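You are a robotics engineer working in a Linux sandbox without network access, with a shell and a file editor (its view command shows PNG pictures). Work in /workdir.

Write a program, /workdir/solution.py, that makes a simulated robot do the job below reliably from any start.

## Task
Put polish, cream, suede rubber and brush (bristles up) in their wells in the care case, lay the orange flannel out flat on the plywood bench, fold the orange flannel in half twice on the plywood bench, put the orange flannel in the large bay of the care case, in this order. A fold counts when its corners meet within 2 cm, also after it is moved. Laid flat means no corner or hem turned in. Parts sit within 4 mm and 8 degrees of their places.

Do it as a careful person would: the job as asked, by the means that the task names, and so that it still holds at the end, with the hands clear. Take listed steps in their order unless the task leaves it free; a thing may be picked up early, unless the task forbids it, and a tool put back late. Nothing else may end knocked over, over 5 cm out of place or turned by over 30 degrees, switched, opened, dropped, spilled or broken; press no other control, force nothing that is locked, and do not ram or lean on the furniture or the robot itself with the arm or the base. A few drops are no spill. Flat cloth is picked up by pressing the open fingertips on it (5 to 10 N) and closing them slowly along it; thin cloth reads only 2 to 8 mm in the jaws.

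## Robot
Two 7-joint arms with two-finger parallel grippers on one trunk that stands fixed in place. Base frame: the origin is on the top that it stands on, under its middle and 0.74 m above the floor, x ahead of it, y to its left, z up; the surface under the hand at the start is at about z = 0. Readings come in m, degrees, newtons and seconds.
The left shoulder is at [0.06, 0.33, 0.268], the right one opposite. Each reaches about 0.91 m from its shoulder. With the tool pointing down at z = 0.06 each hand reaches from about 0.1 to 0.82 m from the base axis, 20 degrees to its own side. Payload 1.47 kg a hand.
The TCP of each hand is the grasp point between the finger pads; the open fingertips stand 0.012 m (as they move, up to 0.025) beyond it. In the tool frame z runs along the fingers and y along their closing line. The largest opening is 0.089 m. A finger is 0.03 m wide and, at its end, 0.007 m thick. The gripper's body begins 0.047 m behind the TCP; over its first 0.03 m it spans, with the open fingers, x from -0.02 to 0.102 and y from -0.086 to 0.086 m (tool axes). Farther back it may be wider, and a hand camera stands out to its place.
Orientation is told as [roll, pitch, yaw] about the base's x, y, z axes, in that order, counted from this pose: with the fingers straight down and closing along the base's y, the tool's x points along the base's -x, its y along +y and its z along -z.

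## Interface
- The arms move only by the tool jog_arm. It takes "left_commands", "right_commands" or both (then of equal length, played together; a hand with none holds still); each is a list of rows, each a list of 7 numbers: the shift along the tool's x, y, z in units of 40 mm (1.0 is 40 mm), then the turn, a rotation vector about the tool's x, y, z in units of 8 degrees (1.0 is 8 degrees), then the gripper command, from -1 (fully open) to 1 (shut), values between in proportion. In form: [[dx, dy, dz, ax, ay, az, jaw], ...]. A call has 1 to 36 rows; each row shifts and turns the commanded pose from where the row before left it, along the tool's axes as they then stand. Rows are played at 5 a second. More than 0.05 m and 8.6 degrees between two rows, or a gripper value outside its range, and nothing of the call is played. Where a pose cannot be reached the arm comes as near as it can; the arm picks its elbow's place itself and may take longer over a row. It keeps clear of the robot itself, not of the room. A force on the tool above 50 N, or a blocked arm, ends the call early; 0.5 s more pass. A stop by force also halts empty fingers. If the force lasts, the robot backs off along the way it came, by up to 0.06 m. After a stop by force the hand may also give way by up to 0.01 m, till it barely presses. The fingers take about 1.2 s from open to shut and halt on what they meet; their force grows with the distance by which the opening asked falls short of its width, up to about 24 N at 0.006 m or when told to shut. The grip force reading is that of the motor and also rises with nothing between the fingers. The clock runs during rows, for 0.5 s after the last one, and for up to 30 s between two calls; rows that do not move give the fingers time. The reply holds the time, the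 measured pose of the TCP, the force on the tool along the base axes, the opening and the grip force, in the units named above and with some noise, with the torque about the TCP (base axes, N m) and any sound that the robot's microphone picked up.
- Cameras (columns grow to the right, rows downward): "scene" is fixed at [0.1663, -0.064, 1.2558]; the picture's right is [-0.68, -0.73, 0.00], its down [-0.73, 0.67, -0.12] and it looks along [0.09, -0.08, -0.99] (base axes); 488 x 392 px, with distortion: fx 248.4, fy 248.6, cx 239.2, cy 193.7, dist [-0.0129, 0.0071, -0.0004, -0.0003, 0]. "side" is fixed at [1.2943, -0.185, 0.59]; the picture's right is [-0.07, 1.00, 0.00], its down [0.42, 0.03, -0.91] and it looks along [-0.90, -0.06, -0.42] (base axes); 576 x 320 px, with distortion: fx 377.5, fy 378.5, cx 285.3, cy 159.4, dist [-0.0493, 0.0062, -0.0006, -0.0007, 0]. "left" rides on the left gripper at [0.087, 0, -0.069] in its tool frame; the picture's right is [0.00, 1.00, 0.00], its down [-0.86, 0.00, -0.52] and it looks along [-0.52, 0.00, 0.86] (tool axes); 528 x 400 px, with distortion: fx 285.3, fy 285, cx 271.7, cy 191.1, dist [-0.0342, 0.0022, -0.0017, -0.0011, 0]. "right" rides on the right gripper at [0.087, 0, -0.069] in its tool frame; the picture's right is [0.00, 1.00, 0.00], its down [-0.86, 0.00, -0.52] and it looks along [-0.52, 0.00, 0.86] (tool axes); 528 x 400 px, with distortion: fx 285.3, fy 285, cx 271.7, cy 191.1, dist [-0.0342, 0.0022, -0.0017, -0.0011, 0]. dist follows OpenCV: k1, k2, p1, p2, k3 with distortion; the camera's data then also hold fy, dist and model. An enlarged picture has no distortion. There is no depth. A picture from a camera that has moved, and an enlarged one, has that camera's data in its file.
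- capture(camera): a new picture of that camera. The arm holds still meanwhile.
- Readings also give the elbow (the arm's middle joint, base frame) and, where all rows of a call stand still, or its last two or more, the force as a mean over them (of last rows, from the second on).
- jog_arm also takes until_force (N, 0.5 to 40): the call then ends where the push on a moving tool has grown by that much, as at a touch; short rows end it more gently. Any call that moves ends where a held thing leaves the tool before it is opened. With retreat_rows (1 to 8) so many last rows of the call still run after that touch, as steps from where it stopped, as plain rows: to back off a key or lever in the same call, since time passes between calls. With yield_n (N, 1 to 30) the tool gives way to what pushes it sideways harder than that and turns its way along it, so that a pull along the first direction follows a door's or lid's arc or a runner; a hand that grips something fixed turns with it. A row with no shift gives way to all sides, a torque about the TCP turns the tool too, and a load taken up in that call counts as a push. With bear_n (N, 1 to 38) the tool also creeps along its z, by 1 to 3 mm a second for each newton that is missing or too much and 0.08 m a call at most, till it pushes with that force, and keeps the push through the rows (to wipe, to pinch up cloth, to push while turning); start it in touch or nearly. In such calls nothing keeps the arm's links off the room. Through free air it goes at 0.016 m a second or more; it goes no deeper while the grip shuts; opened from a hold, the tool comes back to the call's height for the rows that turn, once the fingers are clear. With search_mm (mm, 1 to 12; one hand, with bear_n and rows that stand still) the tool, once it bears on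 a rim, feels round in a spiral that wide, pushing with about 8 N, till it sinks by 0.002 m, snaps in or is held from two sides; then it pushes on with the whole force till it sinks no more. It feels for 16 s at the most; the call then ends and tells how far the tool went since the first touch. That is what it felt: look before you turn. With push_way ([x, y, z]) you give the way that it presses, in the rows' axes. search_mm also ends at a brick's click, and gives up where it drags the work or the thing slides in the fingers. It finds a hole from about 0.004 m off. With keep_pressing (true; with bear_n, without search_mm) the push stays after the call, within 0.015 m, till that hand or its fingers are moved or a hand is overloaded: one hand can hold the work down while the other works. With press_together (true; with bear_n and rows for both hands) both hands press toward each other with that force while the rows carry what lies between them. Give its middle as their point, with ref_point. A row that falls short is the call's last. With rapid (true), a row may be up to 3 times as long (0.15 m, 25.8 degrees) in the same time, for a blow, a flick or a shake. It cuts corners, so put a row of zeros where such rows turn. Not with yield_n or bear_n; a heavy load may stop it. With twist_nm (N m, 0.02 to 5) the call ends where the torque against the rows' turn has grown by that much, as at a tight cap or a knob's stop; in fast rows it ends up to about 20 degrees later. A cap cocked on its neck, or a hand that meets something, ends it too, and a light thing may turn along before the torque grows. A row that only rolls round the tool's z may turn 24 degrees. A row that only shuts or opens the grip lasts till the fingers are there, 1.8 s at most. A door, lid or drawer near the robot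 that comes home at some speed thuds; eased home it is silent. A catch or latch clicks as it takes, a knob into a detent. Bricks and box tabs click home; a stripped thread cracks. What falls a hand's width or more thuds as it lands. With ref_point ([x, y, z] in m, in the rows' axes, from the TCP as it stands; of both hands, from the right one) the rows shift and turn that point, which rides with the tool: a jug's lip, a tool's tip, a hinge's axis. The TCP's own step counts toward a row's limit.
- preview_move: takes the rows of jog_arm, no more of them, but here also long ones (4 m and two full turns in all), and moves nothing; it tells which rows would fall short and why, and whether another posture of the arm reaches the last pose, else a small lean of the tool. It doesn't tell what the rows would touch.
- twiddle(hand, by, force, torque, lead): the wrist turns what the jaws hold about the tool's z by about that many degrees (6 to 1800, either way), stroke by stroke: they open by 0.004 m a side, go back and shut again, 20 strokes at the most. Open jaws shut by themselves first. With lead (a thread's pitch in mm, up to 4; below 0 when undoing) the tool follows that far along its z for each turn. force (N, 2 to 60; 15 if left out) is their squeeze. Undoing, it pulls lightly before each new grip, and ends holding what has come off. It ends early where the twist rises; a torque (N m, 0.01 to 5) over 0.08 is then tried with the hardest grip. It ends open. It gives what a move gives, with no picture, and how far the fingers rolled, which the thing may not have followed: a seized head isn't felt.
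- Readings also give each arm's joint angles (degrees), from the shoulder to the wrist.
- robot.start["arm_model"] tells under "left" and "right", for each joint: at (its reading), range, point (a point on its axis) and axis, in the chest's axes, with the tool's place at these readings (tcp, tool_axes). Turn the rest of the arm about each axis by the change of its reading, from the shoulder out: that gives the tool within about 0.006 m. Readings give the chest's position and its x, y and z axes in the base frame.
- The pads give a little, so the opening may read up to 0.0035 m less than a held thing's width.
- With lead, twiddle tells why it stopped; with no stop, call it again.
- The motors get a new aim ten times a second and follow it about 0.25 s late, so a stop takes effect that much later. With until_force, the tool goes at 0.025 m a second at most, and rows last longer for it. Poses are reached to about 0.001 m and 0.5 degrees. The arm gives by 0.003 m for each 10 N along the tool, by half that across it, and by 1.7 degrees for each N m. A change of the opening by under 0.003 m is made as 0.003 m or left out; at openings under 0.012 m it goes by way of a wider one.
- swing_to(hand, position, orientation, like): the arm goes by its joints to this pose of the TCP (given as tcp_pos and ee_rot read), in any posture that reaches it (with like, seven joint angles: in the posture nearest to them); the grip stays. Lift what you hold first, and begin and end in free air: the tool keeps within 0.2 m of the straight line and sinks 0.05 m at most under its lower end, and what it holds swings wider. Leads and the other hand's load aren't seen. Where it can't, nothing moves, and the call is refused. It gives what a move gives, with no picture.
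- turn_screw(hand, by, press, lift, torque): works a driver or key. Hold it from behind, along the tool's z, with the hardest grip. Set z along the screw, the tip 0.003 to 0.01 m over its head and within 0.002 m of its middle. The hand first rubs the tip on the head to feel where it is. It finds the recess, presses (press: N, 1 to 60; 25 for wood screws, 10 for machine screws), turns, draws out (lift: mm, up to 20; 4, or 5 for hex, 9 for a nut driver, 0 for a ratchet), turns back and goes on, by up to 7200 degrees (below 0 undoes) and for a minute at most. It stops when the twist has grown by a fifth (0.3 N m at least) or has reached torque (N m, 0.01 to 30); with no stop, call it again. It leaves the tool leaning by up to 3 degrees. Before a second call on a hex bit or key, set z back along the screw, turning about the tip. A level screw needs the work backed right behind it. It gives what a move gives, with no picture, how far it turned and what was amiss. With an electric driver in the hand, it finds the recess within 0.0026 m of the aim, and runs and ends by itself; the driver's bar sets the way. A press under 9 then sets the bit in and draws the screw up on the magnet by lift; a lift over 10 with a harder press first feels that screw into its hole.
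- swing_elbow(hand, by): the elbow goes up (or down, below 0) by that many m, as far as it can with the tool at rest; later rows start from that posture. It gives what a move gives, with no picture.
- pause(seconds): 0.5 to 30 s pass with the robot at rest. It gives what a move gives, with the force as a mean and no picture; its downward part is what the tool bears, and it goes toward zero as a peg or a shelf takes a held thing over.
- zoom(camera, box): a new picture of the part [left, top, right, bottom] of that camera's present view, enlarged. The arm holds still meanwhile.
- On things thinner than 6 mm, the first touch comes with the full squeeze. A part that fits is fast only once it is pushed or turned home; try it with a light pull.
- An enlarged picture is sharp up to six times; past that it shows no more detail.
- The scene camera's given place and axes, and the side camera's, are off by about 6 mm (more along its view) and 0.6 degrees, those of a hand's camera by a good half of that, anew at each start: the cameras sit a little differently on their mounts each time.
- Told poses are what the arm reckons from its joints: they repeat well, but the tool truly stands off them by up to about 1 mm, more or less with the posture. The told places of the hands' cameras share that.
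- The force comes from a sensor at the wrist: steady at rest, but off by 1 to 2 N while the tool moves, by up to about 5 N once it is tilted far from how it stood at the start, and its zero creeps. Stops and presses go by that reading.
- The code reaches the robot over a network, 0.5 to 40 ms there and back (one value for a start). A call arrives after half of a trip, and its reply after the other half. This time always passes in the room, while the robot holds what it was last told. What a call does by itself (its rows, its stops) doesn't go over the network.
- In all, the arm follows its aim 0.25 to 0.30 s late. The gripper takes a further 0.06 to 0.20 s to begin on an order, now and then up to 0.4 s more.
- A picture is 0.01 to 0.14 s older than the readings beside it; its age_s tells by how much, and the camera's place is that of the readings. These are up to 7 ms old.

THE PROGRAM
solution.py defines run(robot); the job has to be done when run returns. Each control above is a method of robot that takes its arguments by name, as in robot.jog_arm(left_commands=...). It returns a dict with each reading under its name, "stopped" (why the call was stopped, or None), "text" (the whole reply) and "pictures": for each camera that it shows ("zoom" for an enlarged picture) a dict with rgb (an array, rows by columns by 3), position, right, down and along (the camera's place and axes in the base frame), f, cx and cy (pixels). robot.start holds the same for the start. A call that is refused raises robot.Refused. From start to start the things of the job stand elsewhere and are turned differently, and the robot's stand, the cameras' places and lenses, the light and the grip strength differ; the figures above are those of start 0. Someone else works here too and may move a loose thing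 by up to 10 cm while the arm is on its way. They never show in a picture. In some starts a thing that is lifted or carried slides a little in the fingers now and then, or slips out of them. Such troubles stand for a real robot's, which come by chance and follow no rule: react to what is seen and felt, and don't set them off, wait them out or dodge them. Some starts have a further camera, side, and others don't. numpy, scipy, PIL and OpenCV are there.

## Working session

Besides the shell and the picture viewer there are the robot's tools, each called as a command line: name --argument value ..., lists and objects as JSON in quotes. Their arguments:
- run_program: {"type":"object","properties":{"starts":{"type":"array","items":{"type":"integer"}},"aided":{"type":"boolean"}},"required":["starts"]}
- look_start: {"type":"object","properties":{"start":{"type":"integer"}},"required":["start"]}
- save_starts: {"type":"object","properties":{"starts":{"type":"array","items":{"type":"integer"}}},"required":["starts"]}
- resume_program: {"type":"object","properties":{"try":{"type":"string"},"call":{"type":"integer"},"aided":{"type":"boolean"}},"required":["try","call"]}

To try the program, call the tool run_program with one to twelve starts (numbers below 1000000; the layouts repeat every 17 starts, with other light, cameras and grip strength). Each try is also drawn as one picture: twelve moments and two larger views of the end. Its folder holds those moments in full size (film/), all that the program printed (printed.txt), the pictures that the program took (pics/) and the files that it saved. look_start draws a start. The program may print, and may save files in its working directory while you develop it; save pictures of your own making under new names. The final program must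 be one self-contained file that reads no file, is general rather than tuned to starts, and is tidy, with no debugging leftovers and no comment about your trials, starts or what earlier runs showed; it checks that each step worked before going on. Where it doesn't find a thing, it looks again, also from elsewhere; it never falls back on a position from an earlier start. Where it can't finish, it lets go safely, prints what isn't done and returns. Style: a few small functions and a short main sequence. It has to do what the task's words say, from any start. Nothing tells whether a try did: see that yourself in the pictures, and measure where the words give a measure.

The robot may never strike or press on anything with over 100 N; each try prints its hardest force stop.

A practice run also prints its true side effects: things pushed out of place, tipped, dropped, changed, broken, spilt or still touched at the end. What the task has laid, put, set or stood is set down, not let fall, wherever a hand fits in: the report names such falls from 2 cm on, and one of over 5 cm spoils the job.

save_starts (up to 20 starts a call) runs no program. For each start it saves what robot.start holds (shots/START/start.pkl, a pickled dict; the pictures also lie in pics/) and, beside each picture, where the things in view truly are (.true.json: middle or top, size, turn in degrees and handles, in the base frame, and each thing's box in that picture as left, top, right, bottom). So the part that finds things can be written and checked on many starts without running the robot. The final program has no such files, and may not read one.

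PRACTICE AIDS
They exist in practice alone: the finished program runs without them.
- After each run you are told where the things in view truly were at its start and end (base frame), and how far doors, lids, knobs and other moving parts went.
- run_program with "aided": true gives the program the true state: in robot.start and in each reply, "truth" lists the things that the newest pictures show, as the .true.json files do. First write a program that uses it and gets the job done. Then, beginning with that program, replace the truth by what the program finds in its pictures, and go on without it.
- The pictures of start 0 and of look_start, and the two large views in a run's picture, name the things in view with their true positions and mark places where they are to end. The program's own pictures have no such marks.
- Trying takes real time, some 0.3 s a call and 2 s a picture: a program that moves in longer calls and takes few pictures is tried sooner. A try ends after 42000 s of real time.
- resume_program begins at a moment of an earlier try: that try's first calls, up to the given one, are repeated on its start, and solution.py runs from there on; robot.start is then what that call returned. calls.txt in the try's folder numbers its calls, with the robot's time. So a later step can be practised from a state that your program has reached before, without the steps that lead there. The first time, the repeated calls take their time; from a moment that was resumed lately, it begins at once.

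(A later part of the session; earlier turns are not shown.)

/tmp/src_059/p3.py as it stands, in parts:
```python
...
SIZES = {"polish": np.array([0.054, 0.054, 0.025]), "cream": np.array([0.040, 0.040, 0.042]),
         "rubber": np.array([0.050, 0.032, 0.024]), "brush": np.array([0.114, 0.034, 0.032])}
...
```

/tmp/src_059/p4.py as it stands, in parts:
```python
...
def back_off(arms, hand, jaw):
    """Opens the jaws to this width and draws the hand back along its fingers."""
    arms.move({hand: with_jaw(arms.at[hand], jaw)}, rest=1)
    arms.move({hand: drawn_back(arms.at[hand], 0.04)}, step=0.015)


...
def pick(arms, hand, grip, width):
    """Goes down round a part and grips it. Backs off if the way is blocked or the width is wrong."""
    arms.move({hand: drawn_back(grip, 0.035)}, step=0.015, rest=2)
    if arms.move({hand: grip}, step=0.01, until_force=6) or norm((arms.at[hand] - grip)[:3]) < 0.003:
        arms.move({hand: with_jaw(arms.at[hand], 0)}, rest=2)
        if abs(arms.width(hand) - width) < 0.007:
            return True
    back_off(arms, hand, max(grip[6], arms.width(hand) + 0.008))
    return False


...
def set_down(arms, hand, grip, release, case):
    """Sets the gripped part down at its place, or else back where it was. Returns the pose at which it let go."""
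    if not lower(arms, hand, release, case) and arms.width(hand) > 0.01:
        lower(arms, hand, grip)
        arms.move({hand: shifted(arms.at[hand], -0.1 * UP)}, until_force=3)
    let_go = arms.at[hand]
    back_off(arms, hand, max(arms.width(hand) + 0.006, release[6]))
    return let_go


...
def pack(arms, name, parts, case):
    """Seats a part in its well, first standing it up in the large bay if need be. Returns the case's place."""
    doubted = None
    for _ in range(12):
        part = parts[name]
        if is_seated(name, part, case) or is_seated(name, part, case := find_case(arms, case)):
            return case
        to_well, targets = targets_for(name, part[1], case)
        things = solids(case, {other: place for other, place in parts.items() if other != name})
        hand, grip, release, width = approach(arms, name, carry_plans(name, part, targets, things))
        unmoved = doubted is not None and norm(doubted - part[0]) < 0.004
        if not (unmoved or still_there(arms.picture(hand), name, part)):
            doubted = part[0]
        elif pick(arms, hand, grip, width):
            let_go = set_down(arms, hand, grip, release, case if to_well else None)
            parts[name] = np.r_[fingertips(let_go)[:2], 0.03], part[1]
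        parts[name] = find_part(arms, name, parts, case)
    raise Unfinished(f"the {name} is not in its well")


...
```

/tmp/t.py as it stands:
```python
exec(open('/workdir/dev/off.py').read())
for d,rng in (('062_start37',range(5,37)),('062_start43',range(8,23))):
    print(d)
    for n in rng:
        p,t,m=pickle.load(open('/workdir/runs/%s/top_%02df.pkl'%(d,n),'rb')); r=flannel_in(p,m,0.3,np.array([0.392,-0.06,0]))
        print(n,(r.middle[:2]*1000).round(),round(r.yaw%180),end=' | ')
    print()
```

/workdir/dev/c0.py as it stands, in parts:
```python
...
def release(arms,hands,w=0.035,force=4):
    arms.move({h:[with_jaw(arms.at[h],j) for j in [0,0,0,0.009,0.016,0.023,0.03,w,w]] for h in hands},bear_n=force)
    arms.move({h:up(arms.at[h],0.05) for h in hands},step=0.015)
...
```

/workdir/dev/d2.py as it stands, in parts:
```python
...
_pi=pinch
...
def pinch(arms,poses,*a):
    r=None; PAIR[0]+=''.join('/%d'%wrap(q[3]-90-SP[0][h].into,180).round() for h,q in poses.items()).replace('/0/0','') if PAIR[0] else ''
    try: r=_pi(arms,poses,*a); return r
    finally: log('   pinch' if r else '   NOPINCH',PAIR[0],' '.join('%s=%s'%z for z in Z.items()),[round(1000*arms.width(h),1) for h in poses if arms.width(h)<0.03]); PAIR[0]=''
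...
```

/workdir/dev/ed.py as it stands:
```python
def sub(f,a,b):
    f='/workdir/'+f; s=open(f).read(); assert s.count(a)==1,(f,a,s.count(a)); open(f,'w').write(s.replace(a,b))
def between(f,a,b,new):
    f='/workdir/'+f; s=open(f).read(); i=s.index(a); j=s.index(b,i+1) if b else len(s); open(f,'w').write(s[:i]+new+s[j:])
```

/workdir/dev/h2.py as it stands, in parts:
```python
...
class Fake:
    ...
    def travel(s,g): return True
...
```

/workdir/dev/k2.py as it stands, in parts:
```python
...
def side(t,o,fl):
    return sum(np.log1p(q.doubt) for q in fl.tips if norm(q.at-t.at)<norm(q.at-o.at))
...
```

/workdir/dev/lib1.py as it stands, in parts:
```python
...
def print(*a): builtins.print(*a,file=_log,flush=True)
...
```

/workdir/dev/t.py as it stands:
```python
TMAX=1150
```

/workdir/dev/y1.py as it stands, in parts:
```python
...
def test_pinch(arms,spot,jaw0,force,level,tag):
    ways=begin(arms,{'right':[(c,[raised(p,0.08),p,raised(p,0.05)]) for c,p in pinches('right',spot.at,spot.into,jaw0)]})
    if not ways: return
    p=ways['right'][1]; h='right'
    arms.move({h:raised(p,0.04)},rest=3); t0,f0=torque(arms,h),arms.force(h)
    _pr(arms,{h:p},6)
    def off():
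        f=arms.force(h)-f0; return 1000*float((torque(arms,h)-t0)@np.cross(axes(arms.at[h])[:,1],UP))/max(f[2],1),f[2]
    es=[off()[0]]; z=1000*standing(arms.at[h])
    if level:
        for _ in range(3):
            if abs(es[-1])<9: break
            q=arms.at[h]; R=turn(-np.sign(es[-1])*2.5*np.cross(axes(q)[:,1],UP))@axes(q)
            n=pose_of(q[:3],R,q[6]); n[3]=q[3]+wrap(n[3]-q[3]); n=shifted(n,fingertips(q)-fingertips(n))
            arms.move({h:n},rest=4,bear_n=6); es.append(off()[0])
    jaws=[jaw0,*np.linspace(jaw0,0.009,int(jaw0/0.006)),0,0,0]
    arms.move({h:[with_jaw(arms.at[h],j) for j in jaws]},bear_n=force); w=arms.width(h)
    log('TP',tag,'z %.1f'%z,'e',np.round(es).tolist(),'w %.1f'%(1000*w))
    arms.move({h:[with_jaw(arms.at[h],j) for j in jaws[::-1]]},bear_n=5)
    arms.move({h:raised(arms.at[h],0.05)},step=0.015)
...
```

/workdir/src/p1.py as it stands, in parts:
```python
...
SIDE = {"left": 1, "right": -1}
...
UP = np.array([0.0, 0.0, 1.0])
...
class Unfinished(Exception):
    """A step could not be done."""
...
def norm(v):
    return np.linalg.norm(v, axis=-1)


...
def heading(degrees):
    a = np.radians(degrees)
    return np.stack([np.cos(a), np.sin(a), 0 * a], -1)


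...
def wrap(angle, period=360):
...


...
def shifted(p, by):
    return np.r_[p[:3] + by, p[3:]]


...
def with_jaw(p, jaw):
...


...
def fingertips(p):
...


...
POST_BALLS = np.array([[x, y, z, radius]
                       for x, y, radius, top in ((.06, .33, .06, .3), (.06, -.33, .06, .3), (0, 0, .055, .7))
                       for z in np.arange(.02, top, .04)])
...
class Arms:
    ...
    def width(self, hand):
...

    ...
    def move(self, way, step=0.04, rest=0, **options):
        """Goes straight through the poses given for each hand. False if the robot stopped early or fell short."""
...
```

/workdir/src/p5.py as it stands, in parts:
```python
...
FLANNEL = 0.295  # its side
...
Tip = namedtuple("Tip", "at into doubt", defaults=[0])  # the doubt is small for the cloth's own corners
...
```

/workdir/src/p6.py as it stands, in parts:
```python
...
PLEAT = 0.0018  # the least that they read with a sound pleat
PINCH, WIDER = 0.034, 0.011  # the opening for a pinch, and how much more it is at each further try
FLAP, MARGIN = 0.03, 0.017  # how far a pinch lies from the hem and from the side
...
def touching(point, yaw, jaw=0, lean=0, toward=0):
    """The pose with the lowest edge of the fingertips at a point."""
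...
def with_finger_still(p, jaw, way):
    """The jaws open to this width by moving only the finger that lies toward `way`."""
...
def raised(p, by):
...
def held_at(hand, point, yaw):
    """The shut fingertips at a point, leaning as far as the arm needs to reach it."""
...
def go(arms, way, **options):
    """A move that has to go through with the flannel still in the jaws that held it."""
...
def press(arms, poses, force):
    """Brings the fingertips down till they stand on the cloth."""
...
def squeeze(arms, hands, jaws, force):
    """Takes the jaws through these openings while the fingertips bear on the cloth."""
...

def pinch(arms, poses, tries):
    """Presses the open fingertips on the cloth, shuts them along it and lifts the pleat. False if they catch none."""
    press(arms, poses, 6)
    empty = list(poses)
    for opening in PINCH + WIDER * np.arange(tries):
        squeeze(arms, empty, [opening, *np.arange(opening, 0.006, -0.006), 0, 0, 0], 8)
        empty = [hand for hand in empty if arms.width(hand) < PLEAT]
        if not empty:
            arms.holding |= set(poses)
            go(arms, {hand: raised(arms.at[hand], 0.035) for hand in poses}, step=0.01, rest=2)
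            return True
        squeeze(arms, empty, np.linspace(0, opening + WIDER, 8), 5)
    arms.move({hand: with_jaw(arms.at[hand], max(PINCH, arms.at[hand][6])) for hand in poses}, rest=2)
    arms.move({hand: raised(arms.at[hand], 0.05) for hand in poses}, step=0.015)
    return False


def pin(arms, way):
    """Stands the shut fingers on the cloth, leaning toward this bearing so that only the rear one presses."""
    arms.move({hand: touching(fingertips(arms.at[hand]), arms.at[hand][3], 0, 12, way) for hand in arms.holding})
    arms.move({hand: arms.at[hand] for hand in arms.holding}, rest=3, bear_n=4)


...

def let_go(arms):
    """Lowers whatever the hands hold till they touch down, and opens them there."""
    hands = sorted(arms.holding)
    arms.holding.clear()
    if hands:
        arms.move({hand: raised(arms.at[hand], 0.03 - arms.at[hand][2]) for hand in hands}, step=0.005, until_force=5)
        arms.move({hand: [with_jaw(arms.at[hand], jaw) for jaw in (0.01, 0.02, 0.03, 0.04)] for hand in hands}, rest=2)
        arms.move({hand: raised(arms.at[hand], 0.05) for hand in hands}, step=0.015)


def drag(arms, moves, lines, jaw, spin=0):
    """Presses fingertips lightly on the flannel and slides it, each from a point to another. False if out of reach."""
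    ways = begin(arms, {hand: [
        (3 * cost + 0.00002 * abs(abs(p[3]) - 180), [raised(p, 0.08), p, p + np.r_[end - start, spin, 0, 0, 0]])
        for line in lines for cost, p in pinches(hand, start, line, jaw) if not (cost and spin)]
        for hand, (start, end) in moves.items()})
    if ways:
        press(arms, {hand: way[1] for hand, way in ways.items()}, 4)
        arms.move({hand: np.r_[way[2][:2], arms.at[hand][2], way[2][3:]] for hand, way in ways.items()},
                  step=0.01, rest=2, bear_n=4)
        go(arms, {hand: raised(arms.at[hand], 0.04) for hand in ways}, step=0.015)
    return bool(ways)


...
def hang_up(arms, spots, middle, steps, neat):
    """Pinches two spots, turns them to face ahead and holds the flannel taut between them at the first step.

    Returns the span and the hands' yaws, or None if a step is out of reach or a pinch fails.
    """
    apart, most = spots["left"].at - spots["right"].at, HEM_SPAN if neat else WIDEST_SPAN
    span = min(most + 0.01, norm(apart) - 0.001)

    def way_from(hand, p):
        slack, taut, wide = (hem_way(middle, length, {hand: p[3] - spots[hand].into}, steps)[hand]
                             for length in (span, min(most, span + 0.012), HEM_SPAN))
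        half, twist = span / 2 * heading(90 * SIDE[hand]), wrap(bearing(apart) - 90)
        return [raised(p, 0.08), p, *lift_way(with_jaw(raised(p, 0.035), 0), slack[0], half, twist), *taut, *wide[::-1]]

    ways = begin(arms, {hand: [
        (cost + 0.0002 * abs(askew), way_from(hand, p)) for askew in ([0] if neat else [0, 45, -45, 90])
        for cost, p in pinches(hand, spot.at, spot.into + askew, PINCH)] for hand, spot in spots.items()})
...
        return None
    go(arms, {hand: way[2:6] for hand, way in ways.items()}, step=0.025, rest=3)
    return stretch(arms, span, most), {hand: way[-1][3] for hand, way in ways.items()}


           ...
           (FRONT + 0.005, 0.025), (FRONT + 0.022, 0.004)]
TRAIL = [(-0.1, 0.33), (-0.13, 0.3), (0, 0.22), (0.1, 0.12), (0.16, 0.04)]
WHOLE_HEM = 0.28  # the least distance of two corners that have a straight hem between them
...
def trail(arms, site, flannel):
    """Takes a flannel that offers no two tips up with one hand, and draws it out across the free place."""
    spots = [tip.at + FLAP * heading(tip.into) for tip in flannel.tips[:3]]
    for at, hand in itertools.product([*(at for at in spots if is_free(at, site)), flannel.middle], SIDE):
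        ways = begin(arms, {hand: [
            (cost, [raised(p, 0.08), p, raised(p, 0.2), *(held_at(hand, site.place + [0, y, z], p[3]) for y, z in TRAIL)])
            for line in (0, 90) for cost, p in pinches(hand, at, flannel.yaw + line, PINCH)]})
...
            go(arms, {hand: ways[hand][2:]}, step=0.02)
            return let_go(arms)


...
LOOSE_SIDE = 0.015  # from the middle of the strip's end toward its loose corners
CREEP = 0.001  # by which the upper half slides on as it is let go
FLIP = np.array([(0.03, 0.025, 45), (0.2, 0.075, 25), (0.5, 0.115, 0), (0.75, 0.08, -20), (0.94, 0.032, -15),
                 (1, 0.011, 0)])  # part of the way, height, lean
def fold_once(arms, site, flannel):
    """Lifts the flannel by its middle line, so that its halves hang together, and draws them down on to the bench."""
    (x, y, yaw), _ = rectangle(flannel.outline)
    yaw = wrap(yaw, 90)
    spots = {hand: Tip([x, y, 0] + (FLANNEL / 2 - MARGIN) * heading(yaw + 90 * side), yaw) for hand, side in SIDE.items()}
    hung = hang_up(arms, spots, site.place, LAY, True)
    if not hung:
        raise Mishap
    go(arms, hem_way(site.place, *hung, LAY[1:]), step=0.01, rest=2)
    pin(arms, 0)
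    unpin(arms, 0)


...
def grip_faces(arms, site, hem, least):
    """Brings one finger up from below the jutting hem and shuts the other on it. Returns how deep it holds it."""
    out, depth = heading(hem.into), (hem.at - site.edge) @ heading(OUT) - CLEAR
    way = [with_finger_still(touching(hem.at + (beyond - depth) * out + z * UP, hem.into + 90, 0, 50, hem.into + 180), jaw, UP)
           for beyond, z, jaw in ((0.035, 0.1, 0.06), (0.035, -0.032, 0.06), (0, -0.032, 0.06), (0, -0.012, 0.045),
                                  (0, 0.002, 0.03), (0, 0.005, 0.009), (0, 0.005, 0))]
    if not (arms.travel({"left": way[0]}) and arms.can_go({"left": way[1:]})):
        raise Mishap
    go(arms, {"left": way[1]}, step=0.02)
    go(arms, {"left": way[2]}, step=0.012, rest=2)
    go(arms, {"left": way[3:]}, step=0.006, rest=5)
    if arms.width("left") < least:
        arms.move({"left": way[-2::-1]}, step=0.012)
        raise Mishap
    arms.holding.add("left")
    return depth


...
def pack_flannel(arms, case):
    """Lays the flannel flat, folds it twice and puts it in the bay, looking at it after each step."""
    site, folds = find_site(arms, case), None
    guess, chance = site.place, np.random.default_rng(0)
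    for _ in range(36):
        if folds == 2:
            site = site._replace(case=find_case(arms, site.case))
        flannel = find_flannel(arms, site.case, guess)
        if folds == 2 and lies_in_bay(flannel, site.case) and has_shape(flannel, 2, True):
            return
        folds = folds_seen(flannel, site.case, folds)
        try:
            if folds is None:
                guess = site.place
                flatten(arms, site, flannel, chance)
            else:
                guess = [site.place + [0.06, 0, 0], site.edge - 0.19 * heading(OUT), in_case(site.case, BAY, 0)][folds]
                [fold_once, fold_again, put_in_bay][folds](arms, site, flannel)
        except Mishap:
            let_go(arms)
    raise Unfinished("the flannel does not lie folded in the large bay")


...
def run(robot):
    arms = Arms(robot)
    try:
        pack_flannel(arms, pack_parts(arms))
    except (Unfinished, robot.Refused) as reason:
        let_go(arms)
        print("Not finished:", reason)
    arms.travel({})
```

```bash
cd /workdir; cat src/p2.py src/p3.py
```

```text
# ---------------------------------------------------------------- cameras

EYE = np.array([0.087, 0, -0.069])
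EYE_AXES = np.array([[0, -0.857, -0.515], [1, 0, 0], [0, -0.515, 0.857]])


def eye(p):
    return p[:3] + axes(p) @ EYE


def remounted(picture, error):
    """The picture with its camera shifted (m) and turned (degrees) along its own axes."""
    frame = np.c_[picture["right"], picture["down"], picture["along"]]
    right, down, along = (frame @ turn(error[3:])).T
    return dict(picture, position=picture["position"] + frame @ error[:3], right=right, down=down, along=along)


def lens(picture):
    matrix = [[picture["f"], 0, picture["cx"]], [0, picture.get("fy", picture["f"]), picture["cy"]], [0, 0, 1]]
    return np.array(matrix, float), np.array(picture.get("dist", np.zeros(5)), float)


def project(picture, points):
    matrix, (k1, k2, p1, p2, k3) = lens(picture)
    offset = points - picture["position"]
    depth = np.maximum(offset @ picture["along"], 1e-3)
    x, y = offset @ picture["right"] / depth, offset @ picture["down"] / depth
    r = np.minimum(x * x + y * y, 2.5)
    bent = [x * k + 2 * p1 * x * y + p2 * (r + 2 * x * x), y * k + p1 * (r + 2 * y * y) + 2 * p2 * x * y]
    return np.stack(bent, -1) * np.diag(matrix)[:2] + matrix[:2, 2]


def on_plane(picture, pixels, z):
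    """Where the rays through these pixels meet the level plane at height z."""
    pixels = np.asarray(pixels, float)
    flat = cv2.undistortPoints(pixels.reshape(-1, 1, 2), *lens(picture)).reshape(pixels.shape)
    rays = flat[..., :1] * picture["right"] + flat[..., 1:] * picture["down"] + picture["along"]
    return picture["position"] + rays * (z - picture["position"][2]) / np.minimum(rays[..., 2:], -1e-3)


def colours(picture, blur=1.2):
    """Per pixel: log(red/green), log(green/blue) and log(green), less the camera's colour cast."""
    logs = np.log(cv2.GaussianBlur(picture["rgb"].astype("f4"), (0, 0), blur) + 4)
    red, green, blue = np.moveaxis(logs, -1, 0)
    return np.stack([red - green, green - blue, green]) - picture["cast"][:, None, None].astype("f4")


def from_above(picture, middle, half, pitch):
    """The picture as a map of the level square round `middle`, and each map pixel's place."""
    steps = np.arange(-half, half, pitch)
    places = middle + np.dstack([*np.meshgrid(steps, steps), np.zeros((len(steps),) * 2)])
    pixels = project(picture, places).astype("f4")
    return dict(picture, rgb=cv2.remap(picture["rgb"], pixels, None, cv2.INTER_LINEAR)), places


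def smoothed(mask, close, clear):
    """The mask without gaps narrower than `close` pixels and specks narrower than `clear`."""
    for operation, size in ((cv2.MORPH_CLOSE, close), (cv2.MORPH_OPEN, clear)):
        disc = cv2.getStructuringElement(cv2.MORPH_ELLIPSE, (int(size) | 1,) * 2)
        mask = cv2.morphologyEx(mask.astype("u1"), operation, disc)
    return mask > 0


def blobs(mask, least=30):
    """The mask's connected pieces, largest first."""
    labels, count = ndimage.label(mask)
    sizes = np.bincount(labels.ravel(), minlength=count + 1)[1:]
    return [labels == i + 1 for i in np.argsort(-sizes)[:8] if sizes[i] >= least]


def border(mask):
    """The outer edge of a mask's largest piece as an index, in order round it."""
    contours, _ = cv2.findContours(mask.astype("u1"), cv2.RETR_EXTERNAL, cv2.CHAIN_APPROX_NONE)
    return tuple(max(contours, key=len)[:, 0, ::-1].T)


def rectangle(points):
    """The rectangle that best fits an outline: (x, y, yaw of the long side) and its two sides."""
    def misfit(box):
        local = (points[:, :2] * 1000 - box[:2]) @ turn(box[2] * UP)[:2, :2]
        return (np.abs(local) - box[3:] / 2).max(1)

    centre, size, yaw = cv2.minAreaRect(points[:, :2].astype("f4") * 1000)
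    x, y, yaw, *size = least_squares(misfit, np.r_[centre, yaw, size], loss="cauchy").x
    return np.array([x / 1000, y / 1000, wrap(yaw + 90 * (size[0] < size[1]), 180)]), np.sort(size)[::-1] / 1000


def view_pose(at, yaw, height, slant):
    """The camera looks at a point from this height, `slant` degrees off the vertical."""
    p = pose([0, 0, 0], yaw, OPEN, 20 - slant, yaw + 180)
    sight = heading(yaw) * np.tan(np.radians(slant)) - UP
    return shifted(p, at - sight * height - axes(p) @ EYE)


def views(arms, at, height, half=None, hands=SIDE, slants=(-28, -15, 15, 28)):
    """Yields pictures of a point from one handy place after another, each well apart from the last."""
    options = [(hand, view_pose(at, yaw, height, slant))
               for hand in hands for yaw in wrist_yaws(hand, 0, 20) for slant in slants]
    others = {**PARK, **{hand: arms.at[hand] for hand in arms.holding}}
    options = [(min(0.04, room({**others, hand: p})), hand, p) for hand, p in options if hand not in arms.holding]
    options = [(margin + 0.2 * min(0, SIDE[hand] * p[1] + 0.08), hand, p) for margin, hand, p in options if margin > 0]
    while options:
        _, hand, p = max(options, key=lambda o: o[0] - 0.02 * norm((o[2] - arms.at[o[1]])[:3])
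                         - 0.00005 * norm((o[2] - arms.at[o[1]])[3:6]))
        if arms.travel({hand: p}):
            yield arms.picture(hand, at if half else None, half)
            options = [o for o in options if norm(eye(o[2]) - eye(p)) > 0.45 * height]
        else:
            options = [o for o in options if o[1] != hand or norm((o[2] - p)[:3]) > 0.05 or abs(o[2][3] - p[3]) > 45]


# ---------------------------------------------------------------- the case

BOARD_TOP, CASE_FLOOR, INSERT_TOP = 0.012, 0.017, 0.027
INSERT_COLOUR = np.array([-0.26, 0.08])
INSERT_SIZE = np.array([0.196, 0.138])
# Places in the case's own frame: from the insert's middle, y away from the large bay.
WELLS = {"polish": [0.060, -0.032], "cream": [0.060, 0.034], "rubber": [-0.0705, 0], "brush": [-0.008, 0]}
BAY = [0, -0.173]
SEARCH_SPOTS = np.array([[.36, -.1, 0], [.2, 0, 0], [.3, -.3, 0], [.35, .2, 0], [.2, -.15, 0], [.48, -.2, 0],
                         [.35, -.48, 0], [.4, .36, 0], [.1, .12, 0], [.1, -.14, 0]])


def in_case(case, xy, z):
    """A point of the case, which is given as (x, y, yaw), in the base frame."""
    return [case[0], case[1], z] + turn(case[2] * UP) @ [xy[0], xy[1], 0]


def is_green(colour):
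    return ndimage.binary_opening((colour[0] < -0.09) & (colour[1] > -0.08) & (colour[1] < 0.3), iterations=2)


def insert_in(picture, middle, half=0.15, pitch=0.0005):
    """The largest green patch round a point: its mask, and the map's colours and places."""
    plan, places = from_above(picture, np.r_[middle[:2], INSERT_TOP], half, pitch)
    colour = colours(plan)
    green = blobs(is_green(colour), 0.003 / pitch**2)
    return green[0] if green else np.zeros(colour[0].shape, bool), colour, places


def wells_in(picture, case):
    """The pixel of each empty well's middle, at half its depth."""
    green, colour, places = insert_in(picture, case)
    floors = blobs(ndimage.binary_fill_holes(green) & (colour[0] > 0.03), 3000)
    middles = [places[floor].mean(0) for floor in floors]
    return {name: project(picture, middle) for name, xy in WELLS.items() for middle in middles
            if norm(middle - in_case(case, xy, INSERT_TOP)) < 0.025}


def case_near(arms, guess, hands):
    """Measures the case's (x, y, yaw) from straight above its insert; None if it is not there."""
    for _ in range(3):
        picture = next(views(arms, np.r_[guess[:2], INSERT_TOP], 0.26, 0.13, hands, slants=(0,)), None)
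        green, _, places = insert_in(picture, guess) if picture else (np.zeros(1), 0, 0)
        if not green.any():
            return None
        case, size = rectangle(places[border(green)])
        if norm(case[:2] - guess[:2]) < 0.02 and np.abs(size - INSERT_SIZE).max() < 0.016:
            return case
        guess = case
    return None


def find_case(arms, guess=None, hands=SIDE):
    """Measures the case where it was last seen, or else looks for it all over the bench."""
    case = None if guess is None else case_near(arms, guess, hands)
    for spot in np.r_[SEARCH_SPOTS, SEARCH_SPOTS[:4]]:
        for picture in itertools.islice(views(arms, spot, 0.3), int(case is None)):
            green, _, places = insert_in(picture, spot, 0.3, 0.002)
            case = case_near(arms, places[green].mean(0), hands) if green.any() else None
    if case is None:
        raise Unfinished("the care case was not found")
    return case


def case_still_at(picture, case):
    """Whether a close picture shows the green insert where it was measured."""
    plan, places = from_above(picture, np.r_[case[:2], INSERT_TOP], 0.2, 0.002)
    local = ((places - in_case(case, [0, 0], 0)) @ turn(case[2] * UP))[is_green(colours(plan)), :2]
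    local = local[(np.abs(local) < INSERT_SIZE / 2 + 0.025).all(1)]
    astray = (np.abs(local) > INSERT_SIZE / 2 + 0.004).any(1)
    for name, xy in WELLS.items():
        astray |= (np.abs(local - xy) < SIZES[name][1::-1] / 2 - 0.009).all(1)
    return len(local) > 600 and astray.mean() < 0.015


def mount_error(sightings):
    """The camera's error on its mount that makes its sightings of the wells agree, or None."""
    depth = (CASE_FLOOR + INSERT_TOP) / 2

    def misfit(error):
        places = [np.array([on_plane(remounted(picture, error), wells[name], depth)
                            for picture, wells in sightings if name in wells]) for name in WELLS]
        spread = np.concatenate([seen - seen.mean(0) for seen in places if len(seen)])
        return np.r_[spread.ravel() / 0.0003, error[:3] / 0.003, error[3:] / 0.3]

    if min(len(wells) for _, wells in sightings) < 3:
        return None
    fit = least_squares(misfit, np.zeros(6), x_scale=[0.001] * 3 + [0.1] * 3)
    return fit.x if np.abs(fit.fun).max() < 5 else None


def calibrate(arms, hand, case):
    """Learns a hand camera's colour cast and mounting error from views of the empty wells."""
    for _ in range(3):
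        middle, sightings = np.r_[case[:2], INSERT_TOP], []
        for yaw, height, slant, aside in ((30, 0.24, 18, 0.05), (110, 0.2, 0, 0), (205, 0.24, 12, 0.05)):
            aim = middle + aside * heading((yaw + 90) * SIDE[hand])
            arms.travel({hand: view_pose(aim, yaw * SIDE[hand], height, slant)})
            picture = arms.picture(hand, middle, 0.15)
            sightings.append((picture, wells_in(picture, case)))
        error = mount_error(sightings)
        if error is not None:
            green, colour, _ = insert_in(picture, case)
            arms.cast[hand] = np.r_[np.median(colour[:2, green], 1) - INSERT_COLOUR, 0]
            arms.mount[hand] = error
            return
        case = find_case(arms, case)
    raise Unfinished("the empty wells were not found")


# ---------------------------------------------------------------- seeing the parts

SIZES = {"polish": np.array([0.054, 0.054, 0.025]), "cream": np.array([0.040, 0.040, 0.042]),
         "rubber": np.array([0.050, 0.032, 0.024]), "brush": np.array([0.114, 0.034, 0.032])}
LIDS = {"polish": (0.0255, 0.0, 0.012), "cream": (0.020, 0.0115, 0.0115)}  # radius, least and most depth seen
BLOCKS = {"rubber": ([0, 0, 0], [0.0430, 0.0250, 0.0185]), "brush": ([0, 0, 0.0105], [0.0973, 0.0224, 0.008])}
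ROUNDING = 0.003  # of the blocks' edges
STANCES = {"polish": [[0, 0, 0]], "cream": [[0, 0, 0], [0, 90, 0]],
           "rubber": [[0, 0, 0], [90, 0, 0], [0, 90, 0]], "brush": [[0, 0, 0], [90, 0, 0], [-90, 0, 0]]}
CORNERS = np.array(list(itertools.product((-0.5, 0.5), repeat=3)))
RING = heading(np.arange(0, 360, 7.5))
COMPASS = RING[::2, :2]


def part_mask(name, picture):
    """Pixels of the polish's and the cream's lid, the rubber's lit faces or the brush's bristles."""
    rg, gb, light = colours(picture)
    light = light - np.median(light)
    millimetre = picture["f"] * 0.001 / picture["position"][2]
    if name == "polish":
        return smoothed((rg - 2 * gb > 0.13) & (rg > 0.15), millimetre, 2 * millimetre)
    if name == "cream":
        return smoothed((rg + gb < -0.3) & (gb < -0.15), millimetre, millimetre)
    if name == "rubber":
        return smoothed((np.abs(rg) < 0.08) & (np.abs(gb) < 0.045) & (light > -0.1), millimetre, 5 * millimetre)
    detail = np.abs(light - cv2.GaussianBlur(light, (0, 0), max(1.8, millimetre)))
    rough = smoothed(cv2.GaussianBlur(detail, (0, 0), 1.5 * millimetre) > 0.022, 12 * millimetre, 0)
    dark = light + 1.3 * np.maximum(0, rg + gb - 0.12) < -0.12
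    grey = (np.abs(rg - 0.06) < 0.17) & (np.abs(gb - 0.04) < 0.15)
    bristles = smoothed(rough & dark & grey, 3 * millimetre, 6 * millimetre)
    core = smoothed(ndimage.binary_fill_holes(bristles), 6 * millimetre, 13 * millimetre)
    return bristles & (ndimage.distance_transform_edt(~core) < 4.5 * millimetre) & core.any()


def outlines(name, picture):
    """(pixel hull, rough place) of each patch in the picture that may be this part."""
    found, length = [], SIZES[name].max()
    patches = blobs(part_mask(name, picture), 40)
    hulls = [cv2.convexHull(np.argwhere(patch)[:, ::-1].astype("f4"))[:, 0] for patch in patches]
    for own in hulls:
        pixel = (on_plane(picture, own.mean(0), 0.03) - picture["position"]) @ picture["along"] / picture["f"]
        hull = np.concatenate([other for other in hulls if other is own or name in LIDS
                               and norm(other[:, None] - own).max() * pixel < 1.2 * length])
        centre, size, _ = cv2.minAreaRect(hull)
        inside = (hull > 1).all() and (hull < np.array(picture["rgb"].shape[1::-1]) - 2).all()
        if inside and 0.6 * length < max(size) * pixel < 1.5 * length and 0.007 < min(size) * pixel < 2 * SIZES[name][1]:
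            found.append((hull, on_plane(picture, centre, 0.03)))
    return found


def model_points(name, middle, frame, camera):
    """Points that the part's patch surely covers, and points that it surely lies within."""
    if name in BLOCKS:
        offset, size = BLOCKS[name]
        points = middle + (offset + CORNERS * size) @ frame.T
        return points[np.argsort(points[:, 2])[4 * (name == "rubber"):]], points
    radius, least, most = LIDS[name]
    top, spokes = middle + frame[:, 2] * SIZES[name][2] / 2, RING @ frame.T
    rim = top + radius * spokes
    facing = spokes @ (camera - top) > radius
    seen = np.r_[rim[facing | ((camera - top) @ frame[:, 2] > 0)], rim[facing] - least * frame[:, 2]]
    return (seen if len(seen) else rim), np.r_[rim, rim - most * frame[:, 2]]


def outline_misfit(name, middle, frame, sightings):
    """How far (mm), in each direction of each picture, the patch's edge is from the model's."""
    misfits = []
    for picture, hull in sightings:
        least, most = [(project(picture, points) @ COMPASS.T).max(0)
                       for points in model_points(name, middle, frame, picture["position"])]
        pixel = (middle - picture["position"]) @ picture["along"] / picture["f"]
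        edge = (hull @ COMPASS.T).max(0) - ROUNDING * (name in BLOCKS) / pixel
        off = 1000 * pixel * (edge - 0.9 * np.clip(edge, least, np.maximum(least, most)) - 0.1 * least)
        misfits.append(off - 0.7 * np.clip(np.median(off), -1, 1))
    return np.concatenate(misfits)


def fit_pose(name, middle, frame, sightings, free=slice(6)):
    """Refines a pose over the chosen ones of x, y, yaw, z, roll and pitch: (middle, frame, mean misfit)."""
    def moved(values):
        change = np.zeros(6)
        change[free] = values
        return middle + change[[0, 1, 3]] / 1000, turn(change[[4, 5, 2]]) @ frame

    def misfit(values):
        middle, frame = moved(values)
        rolled = frame[2, 1] * frame[2, 2] * (name == "brush")  # the bristles do not show a slight roll
        return np.r_[outline_misfit(name, middle, frame, sightings), 0.002 * values, [20 * rolled] * 5]

    fit = least_squares(misfit, np.zeros(6)[free], loss="soft_l1", f_scale=0.4, max_nfev=25, ftol=1e-3)
    return (*moved(fit.x), np.abs(fit.fun).mean())


def tilt(axis):
    return np.degrees(np.arccos(np.clip(axis[2], -1, 1)))


def doubt(name, middle, frame, sightings):
    """Counts against a pose: upside down, or on its side with the wrong colour where its base should be."""
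    if name == "rubber" or tilt(frame[:, 2]) < 50:
        return 0
    base = middle - 0.009 * frame[:, 2] + 0.013 * UP
    yellow = np.array([ndimage.map_coordinates(colours(picture, 2)[1], project(picture, base[None]).T[::-1], order=0)
                       for picture, _ in sightings])
    return (tilt(frame[:, 2]) > 115) + np.mean(yellow < 0.27 if name == "brush" else yellow > 0.09)


def fit_part(name, near, sightings, case):
    """The part's best pose in any stance, set level on the surface under it where that fits as well."""
    yaws = range(0, 360, 60) if name == "cream" else range(0, 180, 60)
    frames = [turn(yaw * UP) @ turn(stance) for stance in STANCES[name]
              for yaw in (yaws if name in BLOCKS or any(stance) else [0])]
    fits = [fit_pose(name, near, frame, sightings) for frame in frames]
    middle, frame, misfit = min(fits, key=lambda fit: fit[2] + doubt(name, *fit[:2], sightings))
    standing = np.argmax(np.abs(frame[2]))
    if name in LIDS and standing < 2:
        return middle, frame, misfit
    axis = frame[:, standing] * np.sign(frame[2, standing])
    level = turn(unit(np.cross(axis, UP)) * tilt(axis)) @ frame
    inside = (np.abs(((middle - in_case(case, [0, -0.1], 0)) @ turn(case[2] * UP))[:2]) < [0.105, 0.175]).all()
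    heights = np.array([CASE_FLOOR, INSERT_TOP] if inside else [0, BOARD_TOP]) + SIZES[name][standing] / 2
    height = heights[np.argmin(np.abs(heights - middle[2]))]
    flat = fit_pose(name, np.r_[middle[:2], height], level, sightings, slice(3))
    close = tilt(axis) < 6 and abs(height - middle[2]) < 0.004
    return flat if close or flat[2] < misfit + (0.25 if name == "polish" else 0.1) else (middle, frame, misfit)


def outline_near(name, picture, place, within):
    found = [(norm((rough - place)[:2]), i, hull, rough) for i, (hull, rough) in enumerate(outlines(name, picture))]
    return min(found)[2:] if found and min(found)[0] < within else None


def measure_part(arms, name, place, case):
    """The part's middle and axes from three close views; None if it is not near that place."""
    for _ in range(2):
        sightings, misses = [], 0
        for picture in views(arms, place, 0.2, 0.105):
            found = outline_near(name, picture, place, 0.11)
            misses += not found
            if found:
                sightings.append((picture, found[0]))
                rough = found[1]
            if len(sightings) == 3 or misses == 2 + len(sightings):
                break
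        if len(sightings) < 2:
            return None
        middle, frame, misfit = fit_part(name, rough, sightings, case)
        if misfit < 1.6 and 0 < middle[2] < 0.08:
            return middle, frame
        place = rough
    return None


def find_part(arms, name, parts, case):
    """Measures a part where it was last seen, or else looks for it all over the bench."""
    guess = parts[name][0] if name in parts else None
    found, tried = None if guess is None else measure_part(arms, name, guess, case), []
    spots = SEARCH_SPOTS[np.argsort(norm(SEARCH_SPOTS - ([0.2, -0.1, 0] if guess is None else guess)))]
    others = [middle for other, (middle, _) in parts.items() if other != name]
    for spot in np.r_[spots, spots[:4]]:
        for picture in itertools.islice(views(arms, spot, 0.3), int(found is None)):
            for _, place in outlines(name, picture):
                free = norm(POST_BALLS[:, :2] - place[:2]).min() > 0.075
                if not found and free and norm(place - spot) < 0.25 and sum(norm(place - old) < 0.03 for old in tried) < 2:
                    tried.append(place)
                    found = measure_part(arms, name, place, case)
                    found = found if found and all(norm(found[0] - other) > 0.025 for other in others) else None
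    if not found:
        raise Unfinished(f"the {name} was not found")
    return found
```

```bash
cd /workdir; grep -c "empty34" runs/06[1-5]*/log.txt | awk -F: '{s+=$2} END {print s}'; grep -A1 "empty45\|empty56" runs/06[1-5]*/log.txt | cut -c6-110; grep -h "no:" runs/065*/log.txt | wc -l; grep -l TRAIL runs/06[1-5]*/log.txt; sed '/^site/,$d' runs/065_start52/log.txt | grep -v "still\|REFUSED" | cut -c1-120 | tail -32
```

```text
37
064_start0/log.txt:   empty45 [0.0]
064_start0/log.txt-   pinch a0-F1/0/45 l=1.3 r1=2.5 [2.4, 2.7]

064_start0/log.txt:   empty45 [0.0, 0.0]
064_start0/log.txt:   empty56 [1.2, 0.0]
064_start0/log.txt-   NOPINCH F1-a1< l1=1.5 r=1.6 []

064_start10/log.txt:   empty45 [0.0]
064_start10/log.txt:   empty56 [0.0]
064_start10/log.txt-   NOPINCH F1-a0< l1=1.5 r=0.9 []

064_start11/log.txt:   empty45 [0.0, 2.0]
064_start11/log.txt-   pinch F7-c0< l=1.2 r1=1.4 [2.0, 2.0]

064_start12/log.txt:   empty45 [1.9, 0.0]
064_start12/log.txt-   pinch F1-a1< l=1.2 r=1.2 [1.9, 2.4]

064_start5/log.txt:   empty45 [0.0]
064_start5/log.txt-   pinch F1-c0</0/45 l=1.1 r=1.5 [2.9, 2.6]

064_start7/log.txt:   empty45 [0.0]
064_start7/log.txt-   pinch F1-c0< l=1.6 r=1.2 [2.9, 2.9]

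064_start8/log.txt:   empty45 [0.0]
064_start8/log.txt-   pinch F1-a0< l1=1.5 r=0.9 [1.5, 2.0]

065_start56/log.txt:   empty45 [0.0]
065_start56/log.txt-   pinch F4-c0</0/45 l=1.2 r=1.3 [3.2, 2.6]

065_start57/log.txt:   empty45 [0.0]
065_start57/log.txt-   pinch F0-c0</0/45 l=1.1 r=0.4 [2.1, 2.5]

065_start58/log.txt:   empty45 [0.0]
065_start58/log.txt-  STOP t 836.8 stopped in row 5 (left hand): the held thing left the tool; the comman

065_start59/log.txt:   empty45 [0.0]
065_start59/log.txt-   pinch b3-c1</0/-45 l=1.3 r1=1.0 [2.0, 2.4]

065_start60/log.txt:   empty45 [1.9, 1.6]
065_start60/log.txt-   pinch a0-F1> l=1.3 r=1.3 [1.9, 2.4]
2
  no outline cream 2
measure_part t=256 ('cream', None)
measure_part t=266 ('cream', ([0.233, -0.111, 0.039], 40, [-0.3, 0.4, -0.7, 41]))
approach t=276 left [0.23, -0.13, 0.06, 221.72, 21.9, 10.27] [232. -21.  16.] of 20
pick t=282 (True, 0.04)
  release at [ 0.3846 -0.2715  0.0677] [-0.2  0.3  0.7] 0.0396
measure_part t=305 ('cream', ([0.384, -0.272, 0.038], 0, [0.7, 0.6, 0.0, 0]))
approach t=312 right [0.38, -0.27, 0.07, -132.59, 0.0, -0.0] [-128.    0.   -0.] of 20
pick t=318 (True, 0.0391)
  release at [ 0.4531 -0.0761  0.0653] [0.7 0.3 1.1] 0.0391
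measure_part t=337 ('cream', ([0.452, -0.077, 0.038], 0, [0.3, 1.1, 0.0, 0]))
approach t=344 right [0.15, 0.0, 0.04, -53.68, -0.0, 0.0] [-0.  0. -0.] of 20
pick t=349 (True, 0.0483)
  release at [ 0.3217 -0.1097  0.0544] [ 0.  -0.5  1.2] 0.0483
measure_part t=368 ('rubber', ([0.322, -0.11, 0.029], 0, [-0.2, 0.4, 0.0, 0]))
approach t=379 left [0.18, -0.22, 0.05, 156.58, -14.57, 9.87] [240. -12.   7.] of 19
pick t=386 (True, 0.0304)
  release at [ 0.1777 -0.2154  0.0581] [-0.6  0.   1.2] 0.0299
measure_part t=425 ('brush', ([0.148, -0.216, 0.026], 10, [-1.1, -0.1, 1.2, 9]))
approach t=437 left [0.17, -0.22, 0.05, -19.29, -14.96, 9.25] [ 60. -12.   7.] of 17
pick t=442 (True, 0.034)
  STOP t 443.4 stopped in row 5 (left hand): the held thing left the tool; the commanded pose is now the measured o jog_
  release at [ 0.1918 -0.2193  0.107 ] [-0.8  0.   0.5] 0.0
measure_part t=463 ('brush', ([0.146, -0.223, 0.026], 9, [-0.4, -0.5, 1.3, 9]))
approach t=476 left [0.17, -0.22, 0.05, -19.83, -10.7, 20.57] [ 60. -23.  13.] of 15
pick t=481 (True, 0.0329)
  release at [ 0.3981 -0.2463  0.0598] [-0.8 -0.9  3.2] 0.034
measure_part t=502 ('brush', ([0.382, -0.275, 0.033], 0, [0.8, 0.3, 0.0, 0]))
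approach t=512 right [0.38, -0.27, 0.05, -301.52, 0.0, -0.0] [-270.    0.   -0.] of 20
pick t=517 (True, 0.034)
  release at [ 0.3849 -0.1108  0.0527] [0.4 0.  0.6] 0.034
measure_part t=536 ('brush', ([0.385, -0.112, 0.033], 0, [-0.2, -0.1, 0.0, 0]))
```

```bash
cd /workdir; python - <<'E'
exec(open('dev/ed.py').read())
f='src/p6.py'
between(f,"def pinch(arms","def pin(",'''def pinch(arms, poses, tries):
    """Presses the open fingertips on the cloth, shuts them slowly along it and lifts the pleat."""
    press(arms, poses, 6)
    empty = list(poses)
    for opening in PINCH + WIDER * np.arange(tries):
        squeeze(arms, empty, [opening, *np.arange(opening, 0.006, -0.006), 0, 0, 0], 8)
        empty = [hand for hand in empty if arms.width(hand) < PLEAT]
        if not empty:
            arms.holding |= set(poses)
            return go(arms, {hand: raised(arms.at[hand], 0.035) for hand in poses}, step=0.01, rest=2)
        squeeze(arms, empty, np.linspace(0, opening + WIDER, 8), 5)
    arms.move({hand: with_jaw(arms.at[hand], max(PINCH, arms.at[hand][6])) for hand in poses}, rest=2)
    arms.move({hand: raised(arms.at[hand], 0.05) for hand in poses}, step=0.015)
    raise Mishap


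''')
between(f,"def let_go(arms","def drag(",'''def let_go(arms):
    """Lowers whatever the hands hold till they touch down, and opens them there."""
    hands, wider = sorted(arms.holding), np.array([0.01, 0.02, 0.03, 0.035])
    arms.holding.clear()
    if hands:
        arms.move({hand: raised(arms.at[hand], 0.03 - arms.at[hand][2]) for hand in hands}, step=0.005, until_force=5)
        arms.move({hand: [with_jaw(arms.at[hand], jaw) for jaw in arms.width(hand) + wider] for hand in hands}, rest=2)
        arms.move({hand: raised(arms.at[hand], 0.05) for hand in hands}, step=0.015)


''')
sub(f,'''    if not ways or not pinch(arms, {hand: way[1] for hand, way in ways.items()}, 2 if neat else 3):
        return None
''','''    if not ways:
        return None
    pinch(arms, {hand: way[1] for hand, way in ways.items()}, 2 if neat else 3)
''')
sub(f,"or None if a step is out of reach or a pinch fails.","or None if a step is out of reach.")
sub(f,'''        if ways and pinch(arms, {hand: ways[hand][1]}, 3):
''','''        if ways:
            pinch(arms, {hand: ways[hand][1]}, 3)
''')
sub(f,'''    raise Unfinished("the flannel does not lie folded in the large bay")''',
'''    missing = ["laid flat", "folded once", "folded twice", "in the large bay"][0 if folds is None else folds + 1]
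    raise Unfinished(f"the flannel is not {missing}")''')
sub(f,'''print("Not finished:", reason)''','''print(f"Not finished: {reason}. The later steps are not done either.")''')
f='src/p4.py'
sub(f,'''draws the hand back along its fingers."""
''','''draws the hand back along its fingers."""
    arms.holding.discard(hand)
''')
sub(f,'''< 0.007:
            return True''','''< 0.007:
            arms.holding.add(hand)
            return True''')
sub(f,'''    let_go = arms.at[hand]
    back_off(arms, hand, max(arms.width(hand) + 0.006, release[6]))
    return let_go''','''    opened_at = arms.at[hand]
    back_off(arms, hand, max(arms.width(hand) + 0.006, release[6]))
    return opened_at''')
sub(f,"            let_go = set_down(","            opened_at = set_down(")
sub(f,"fingertips(let_go)","fingertips(opened_at)")
sub('dev/d2.py',"try: r=_pi(arms,poses,*a); return r","try: _pi(arms,poses,*a); r=1")
E
cat src/p*.py | awk 'length>120 {print length": "$0}'; cat src/p*.py > /tmp/all.py; python -m pyflakes /tmp/all.py 2>&1 | head
```

```text
121:         if inside and 0.6 * length < max(size) * pixel < 1.5 * length and 0.007 < min(size) * pixel < 2 * SIZES[name][1]:
123:                 if not found and free and norm(place - spot) < 0.25 and sum(norm(place - old) < 0.03 for old in tried) < 2:
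122:     """A hand's way between two poses, bowed so that the line to the other hand, 2 * half at the end, keeps its length."""
121:     """The places for two pinches, each so far (along, from) the hem that joins these tips, and the way to face ahead."""
122:             (cost, [raised(p, 0.08), p, raised(p, 0.2), *(held_at(hand, site.place + [0, y, z], p[3]) for y, z in TRAIL)])
122:     spots = {hand: Tip([x, y, 0] + (FLANNEL / 2 - MARGIN) * heading(yaw + 90 * side), yaw) for hand, side in SIDE.items()}
127:     way = [with_finger_still(touching(hem.at + (beyond - depth) * out + z * UP, hem.into + 90, 0, 50, hem.into + 180), jaw, UP)
123:     hem, far = (side._replace(at=side.at + LOOSE_SIDE * heading(side.into + way)) for side, way in ((hem, 90), (far, -90)))
127:     arms.move({"left": [shifted(arms.at["left"], y * heading(yaw + 90) + z * UP) for y, z in ((0.02, 0.004), (0.026, 0.055))]},
python3.13: No module named pyflakes
```

```bash
cd /workdir; python - <<'E'
exec(open('dev/ed.py').read())
f='src/p3.py'
sub(f,'''        if inside and 0.6 * length < max(size) * pixel < 1.5 * length and 0.007 < min(size) * pixel < 2 * SIZES[name][1]:''',
'''        if inside and 0.6 < max(size) * pixel / length < 1.5 and 0.007 < min(size) * pixel < 2 * SIZES[name][1]:''')
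sub(f,'''                free = norm(POST_BALLS[:, :2] - place[:2]).min() > 0.075
                if not found and free and norm(place - spot) < 0.25 and sum(''','''                likely = norm(POST_BALLS[:, :2] - place[:2]).min() > 0.075 and norm(place - spot) < 0.25
                if not found and likely and sum(''')
f='src/p6.py'
sub(f,'''"""A hand's way between two poses, bowed so that the line to the other hand, 2 * half at the end, keeps its length."""''',
'''"""A hand's way up, bowed so that the line to the other hand (2 * half at the end) keeps its length as it turns."""''')
sub(f,'''"""The places for two pinches, each so far (along, from) the hem that joins these tips, and the way to face ahead."""''',
'''"""The places for two pinches, so far (along, from) the hem between these tips, with the way to face ahead."""''')
sub(f,'''            (cost, [raised(p, 0.08), p, raised(p, 0.2), *(held_at(hand, site.place + [0, y, z], p[3]) for y, z in TRAIL)])''',
'''            (cost, [raised(p, 0.08), p, raised(p, 0.2), *(held_at(hand, point, p[3]) for point in site.place + TRAIL)])''')
sub(f,"TRAIL = [(-0.1, 0.33), (-0.13, 0.3), (0, 0.22), (0.1, 0.12), (0.16, 0.04)]","TRAIL = [(0, -0.1, 0.33), (0, -0.13, 0.3), (0, 0, 0.22), (0, 0.1, 0.12), (0, 0.16, 0.04)]")
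sub(f,'''    yaw = wrap(yaw, 90)
    spots = {hand: Tip([x, y, 0] + (FLANNEL / 2 - MARGIN) * heading(yaw + 90 * side), yaw) for hand, side in SIDE.items()}''',
'''    yaw, reach = wrap(yaw, 90), FLANNEL / 2 - MARGIN
    spots = {hand: Tip([x, y, 0] + reach * heading(yaw + 90 * side), yaw) for hand, side in SIDE.items()}''')
between(f,"    way = [with_finger_still(touching(hem.at + (beyond","    if not (arms.travel({\"left\": way[0]})",'''    shut = touching(hem.at - depth * out, hem.into + 90, 0, 50, hem.into + 180)
    way = [with_finger_still(shifted(shut, beyond * out + z * UP), jaw, UP) for beyond, z, jaw in FROM_BELOW]
''')
sub(f,"FLIP = np.array(",'''FROM_BELOW = [(0.035, 0.1, 0.06), (0.035, -0.032, 0.06), (0, -0.032, 0.06), (0, -0.012, 0.045), (0, 0.002, 0.03),
              (0, 0.005, 0.009), (0, 0.005, 0)]  # out, height, opening
FLIP = np.array(''')
sub(f,'''    hem, far = (side._replace(at=side.at + LOOSE_SIDE * heading(side.into + way)) for side, way in ((hem, 90), (far, -90)))''',
'''    hem, far = (Tip(end.at + LOOSE_SIDE * heading(end.into + way), end.into) for end, way in ((hem, 90), (far, -90)))''')
sub(f,'''    arms.move({"left": [shifted(arms.at["left"], y * heading(yaw + 90) + z * UP) for y, z in ((0.02, 0.004), (0.026, 0.055))]},
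              step=0.008)''','''    arms.move({"left": [shifted(arms.at["left"], y * heading(yaw + 90) + z * UP)
                        for y, z in ((0.02, 0.004), (0.026, 0.055))]}, step=0.008)''')
E
cat src/p*.py | awk 'length>120 {print length": "$0}'; cat src/p*.py > /tmp/all.py; python - <<'E'
import ast,re,builtins
s=open('/tmp/all.py').read(); t=ast.parse(s)
names=[n.name for n in ast.walk(t) if isinstance(n,(ast.FunctionDef,ast.ClassDef))]+[x.id for n in t.body if isinstance(n,ast.Assign) for tt in n.targets for x in ast.walk(tt) if isinstance(x,ast.Name)]
used=[n.id for n in ast.walk(t) if isinstance(n,ast.Name) and isinstance(n.ctx,ast.Load)]+[n.attr for n in ast.walk(t) if isinstance(n,ast.Attribute)]
print('unused',[n for n in names if n not in used])
for f in ast.walk(t):
    if isinstance(f,ast.FunctionDef):
        L={n.id for n in ast.walk(f) if isinstance(n,ast.Name) and isinstance(n.ctx,ast.Load)}; S={n.id for n in ast.walk(f) if isinstance(n,ast.Name) and isinstance(n.ctx,ast.Store)}|{a.arg for a in f.args.args}
        if S-L-{'_','self'}: print(f.name,S-L-{'_','self'})
E
echo "TMAX=1600" > dev/t.py; dev/mk.sh dev/d2.py dev/t.py
```

```text
unused ['run', '__init__']
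```

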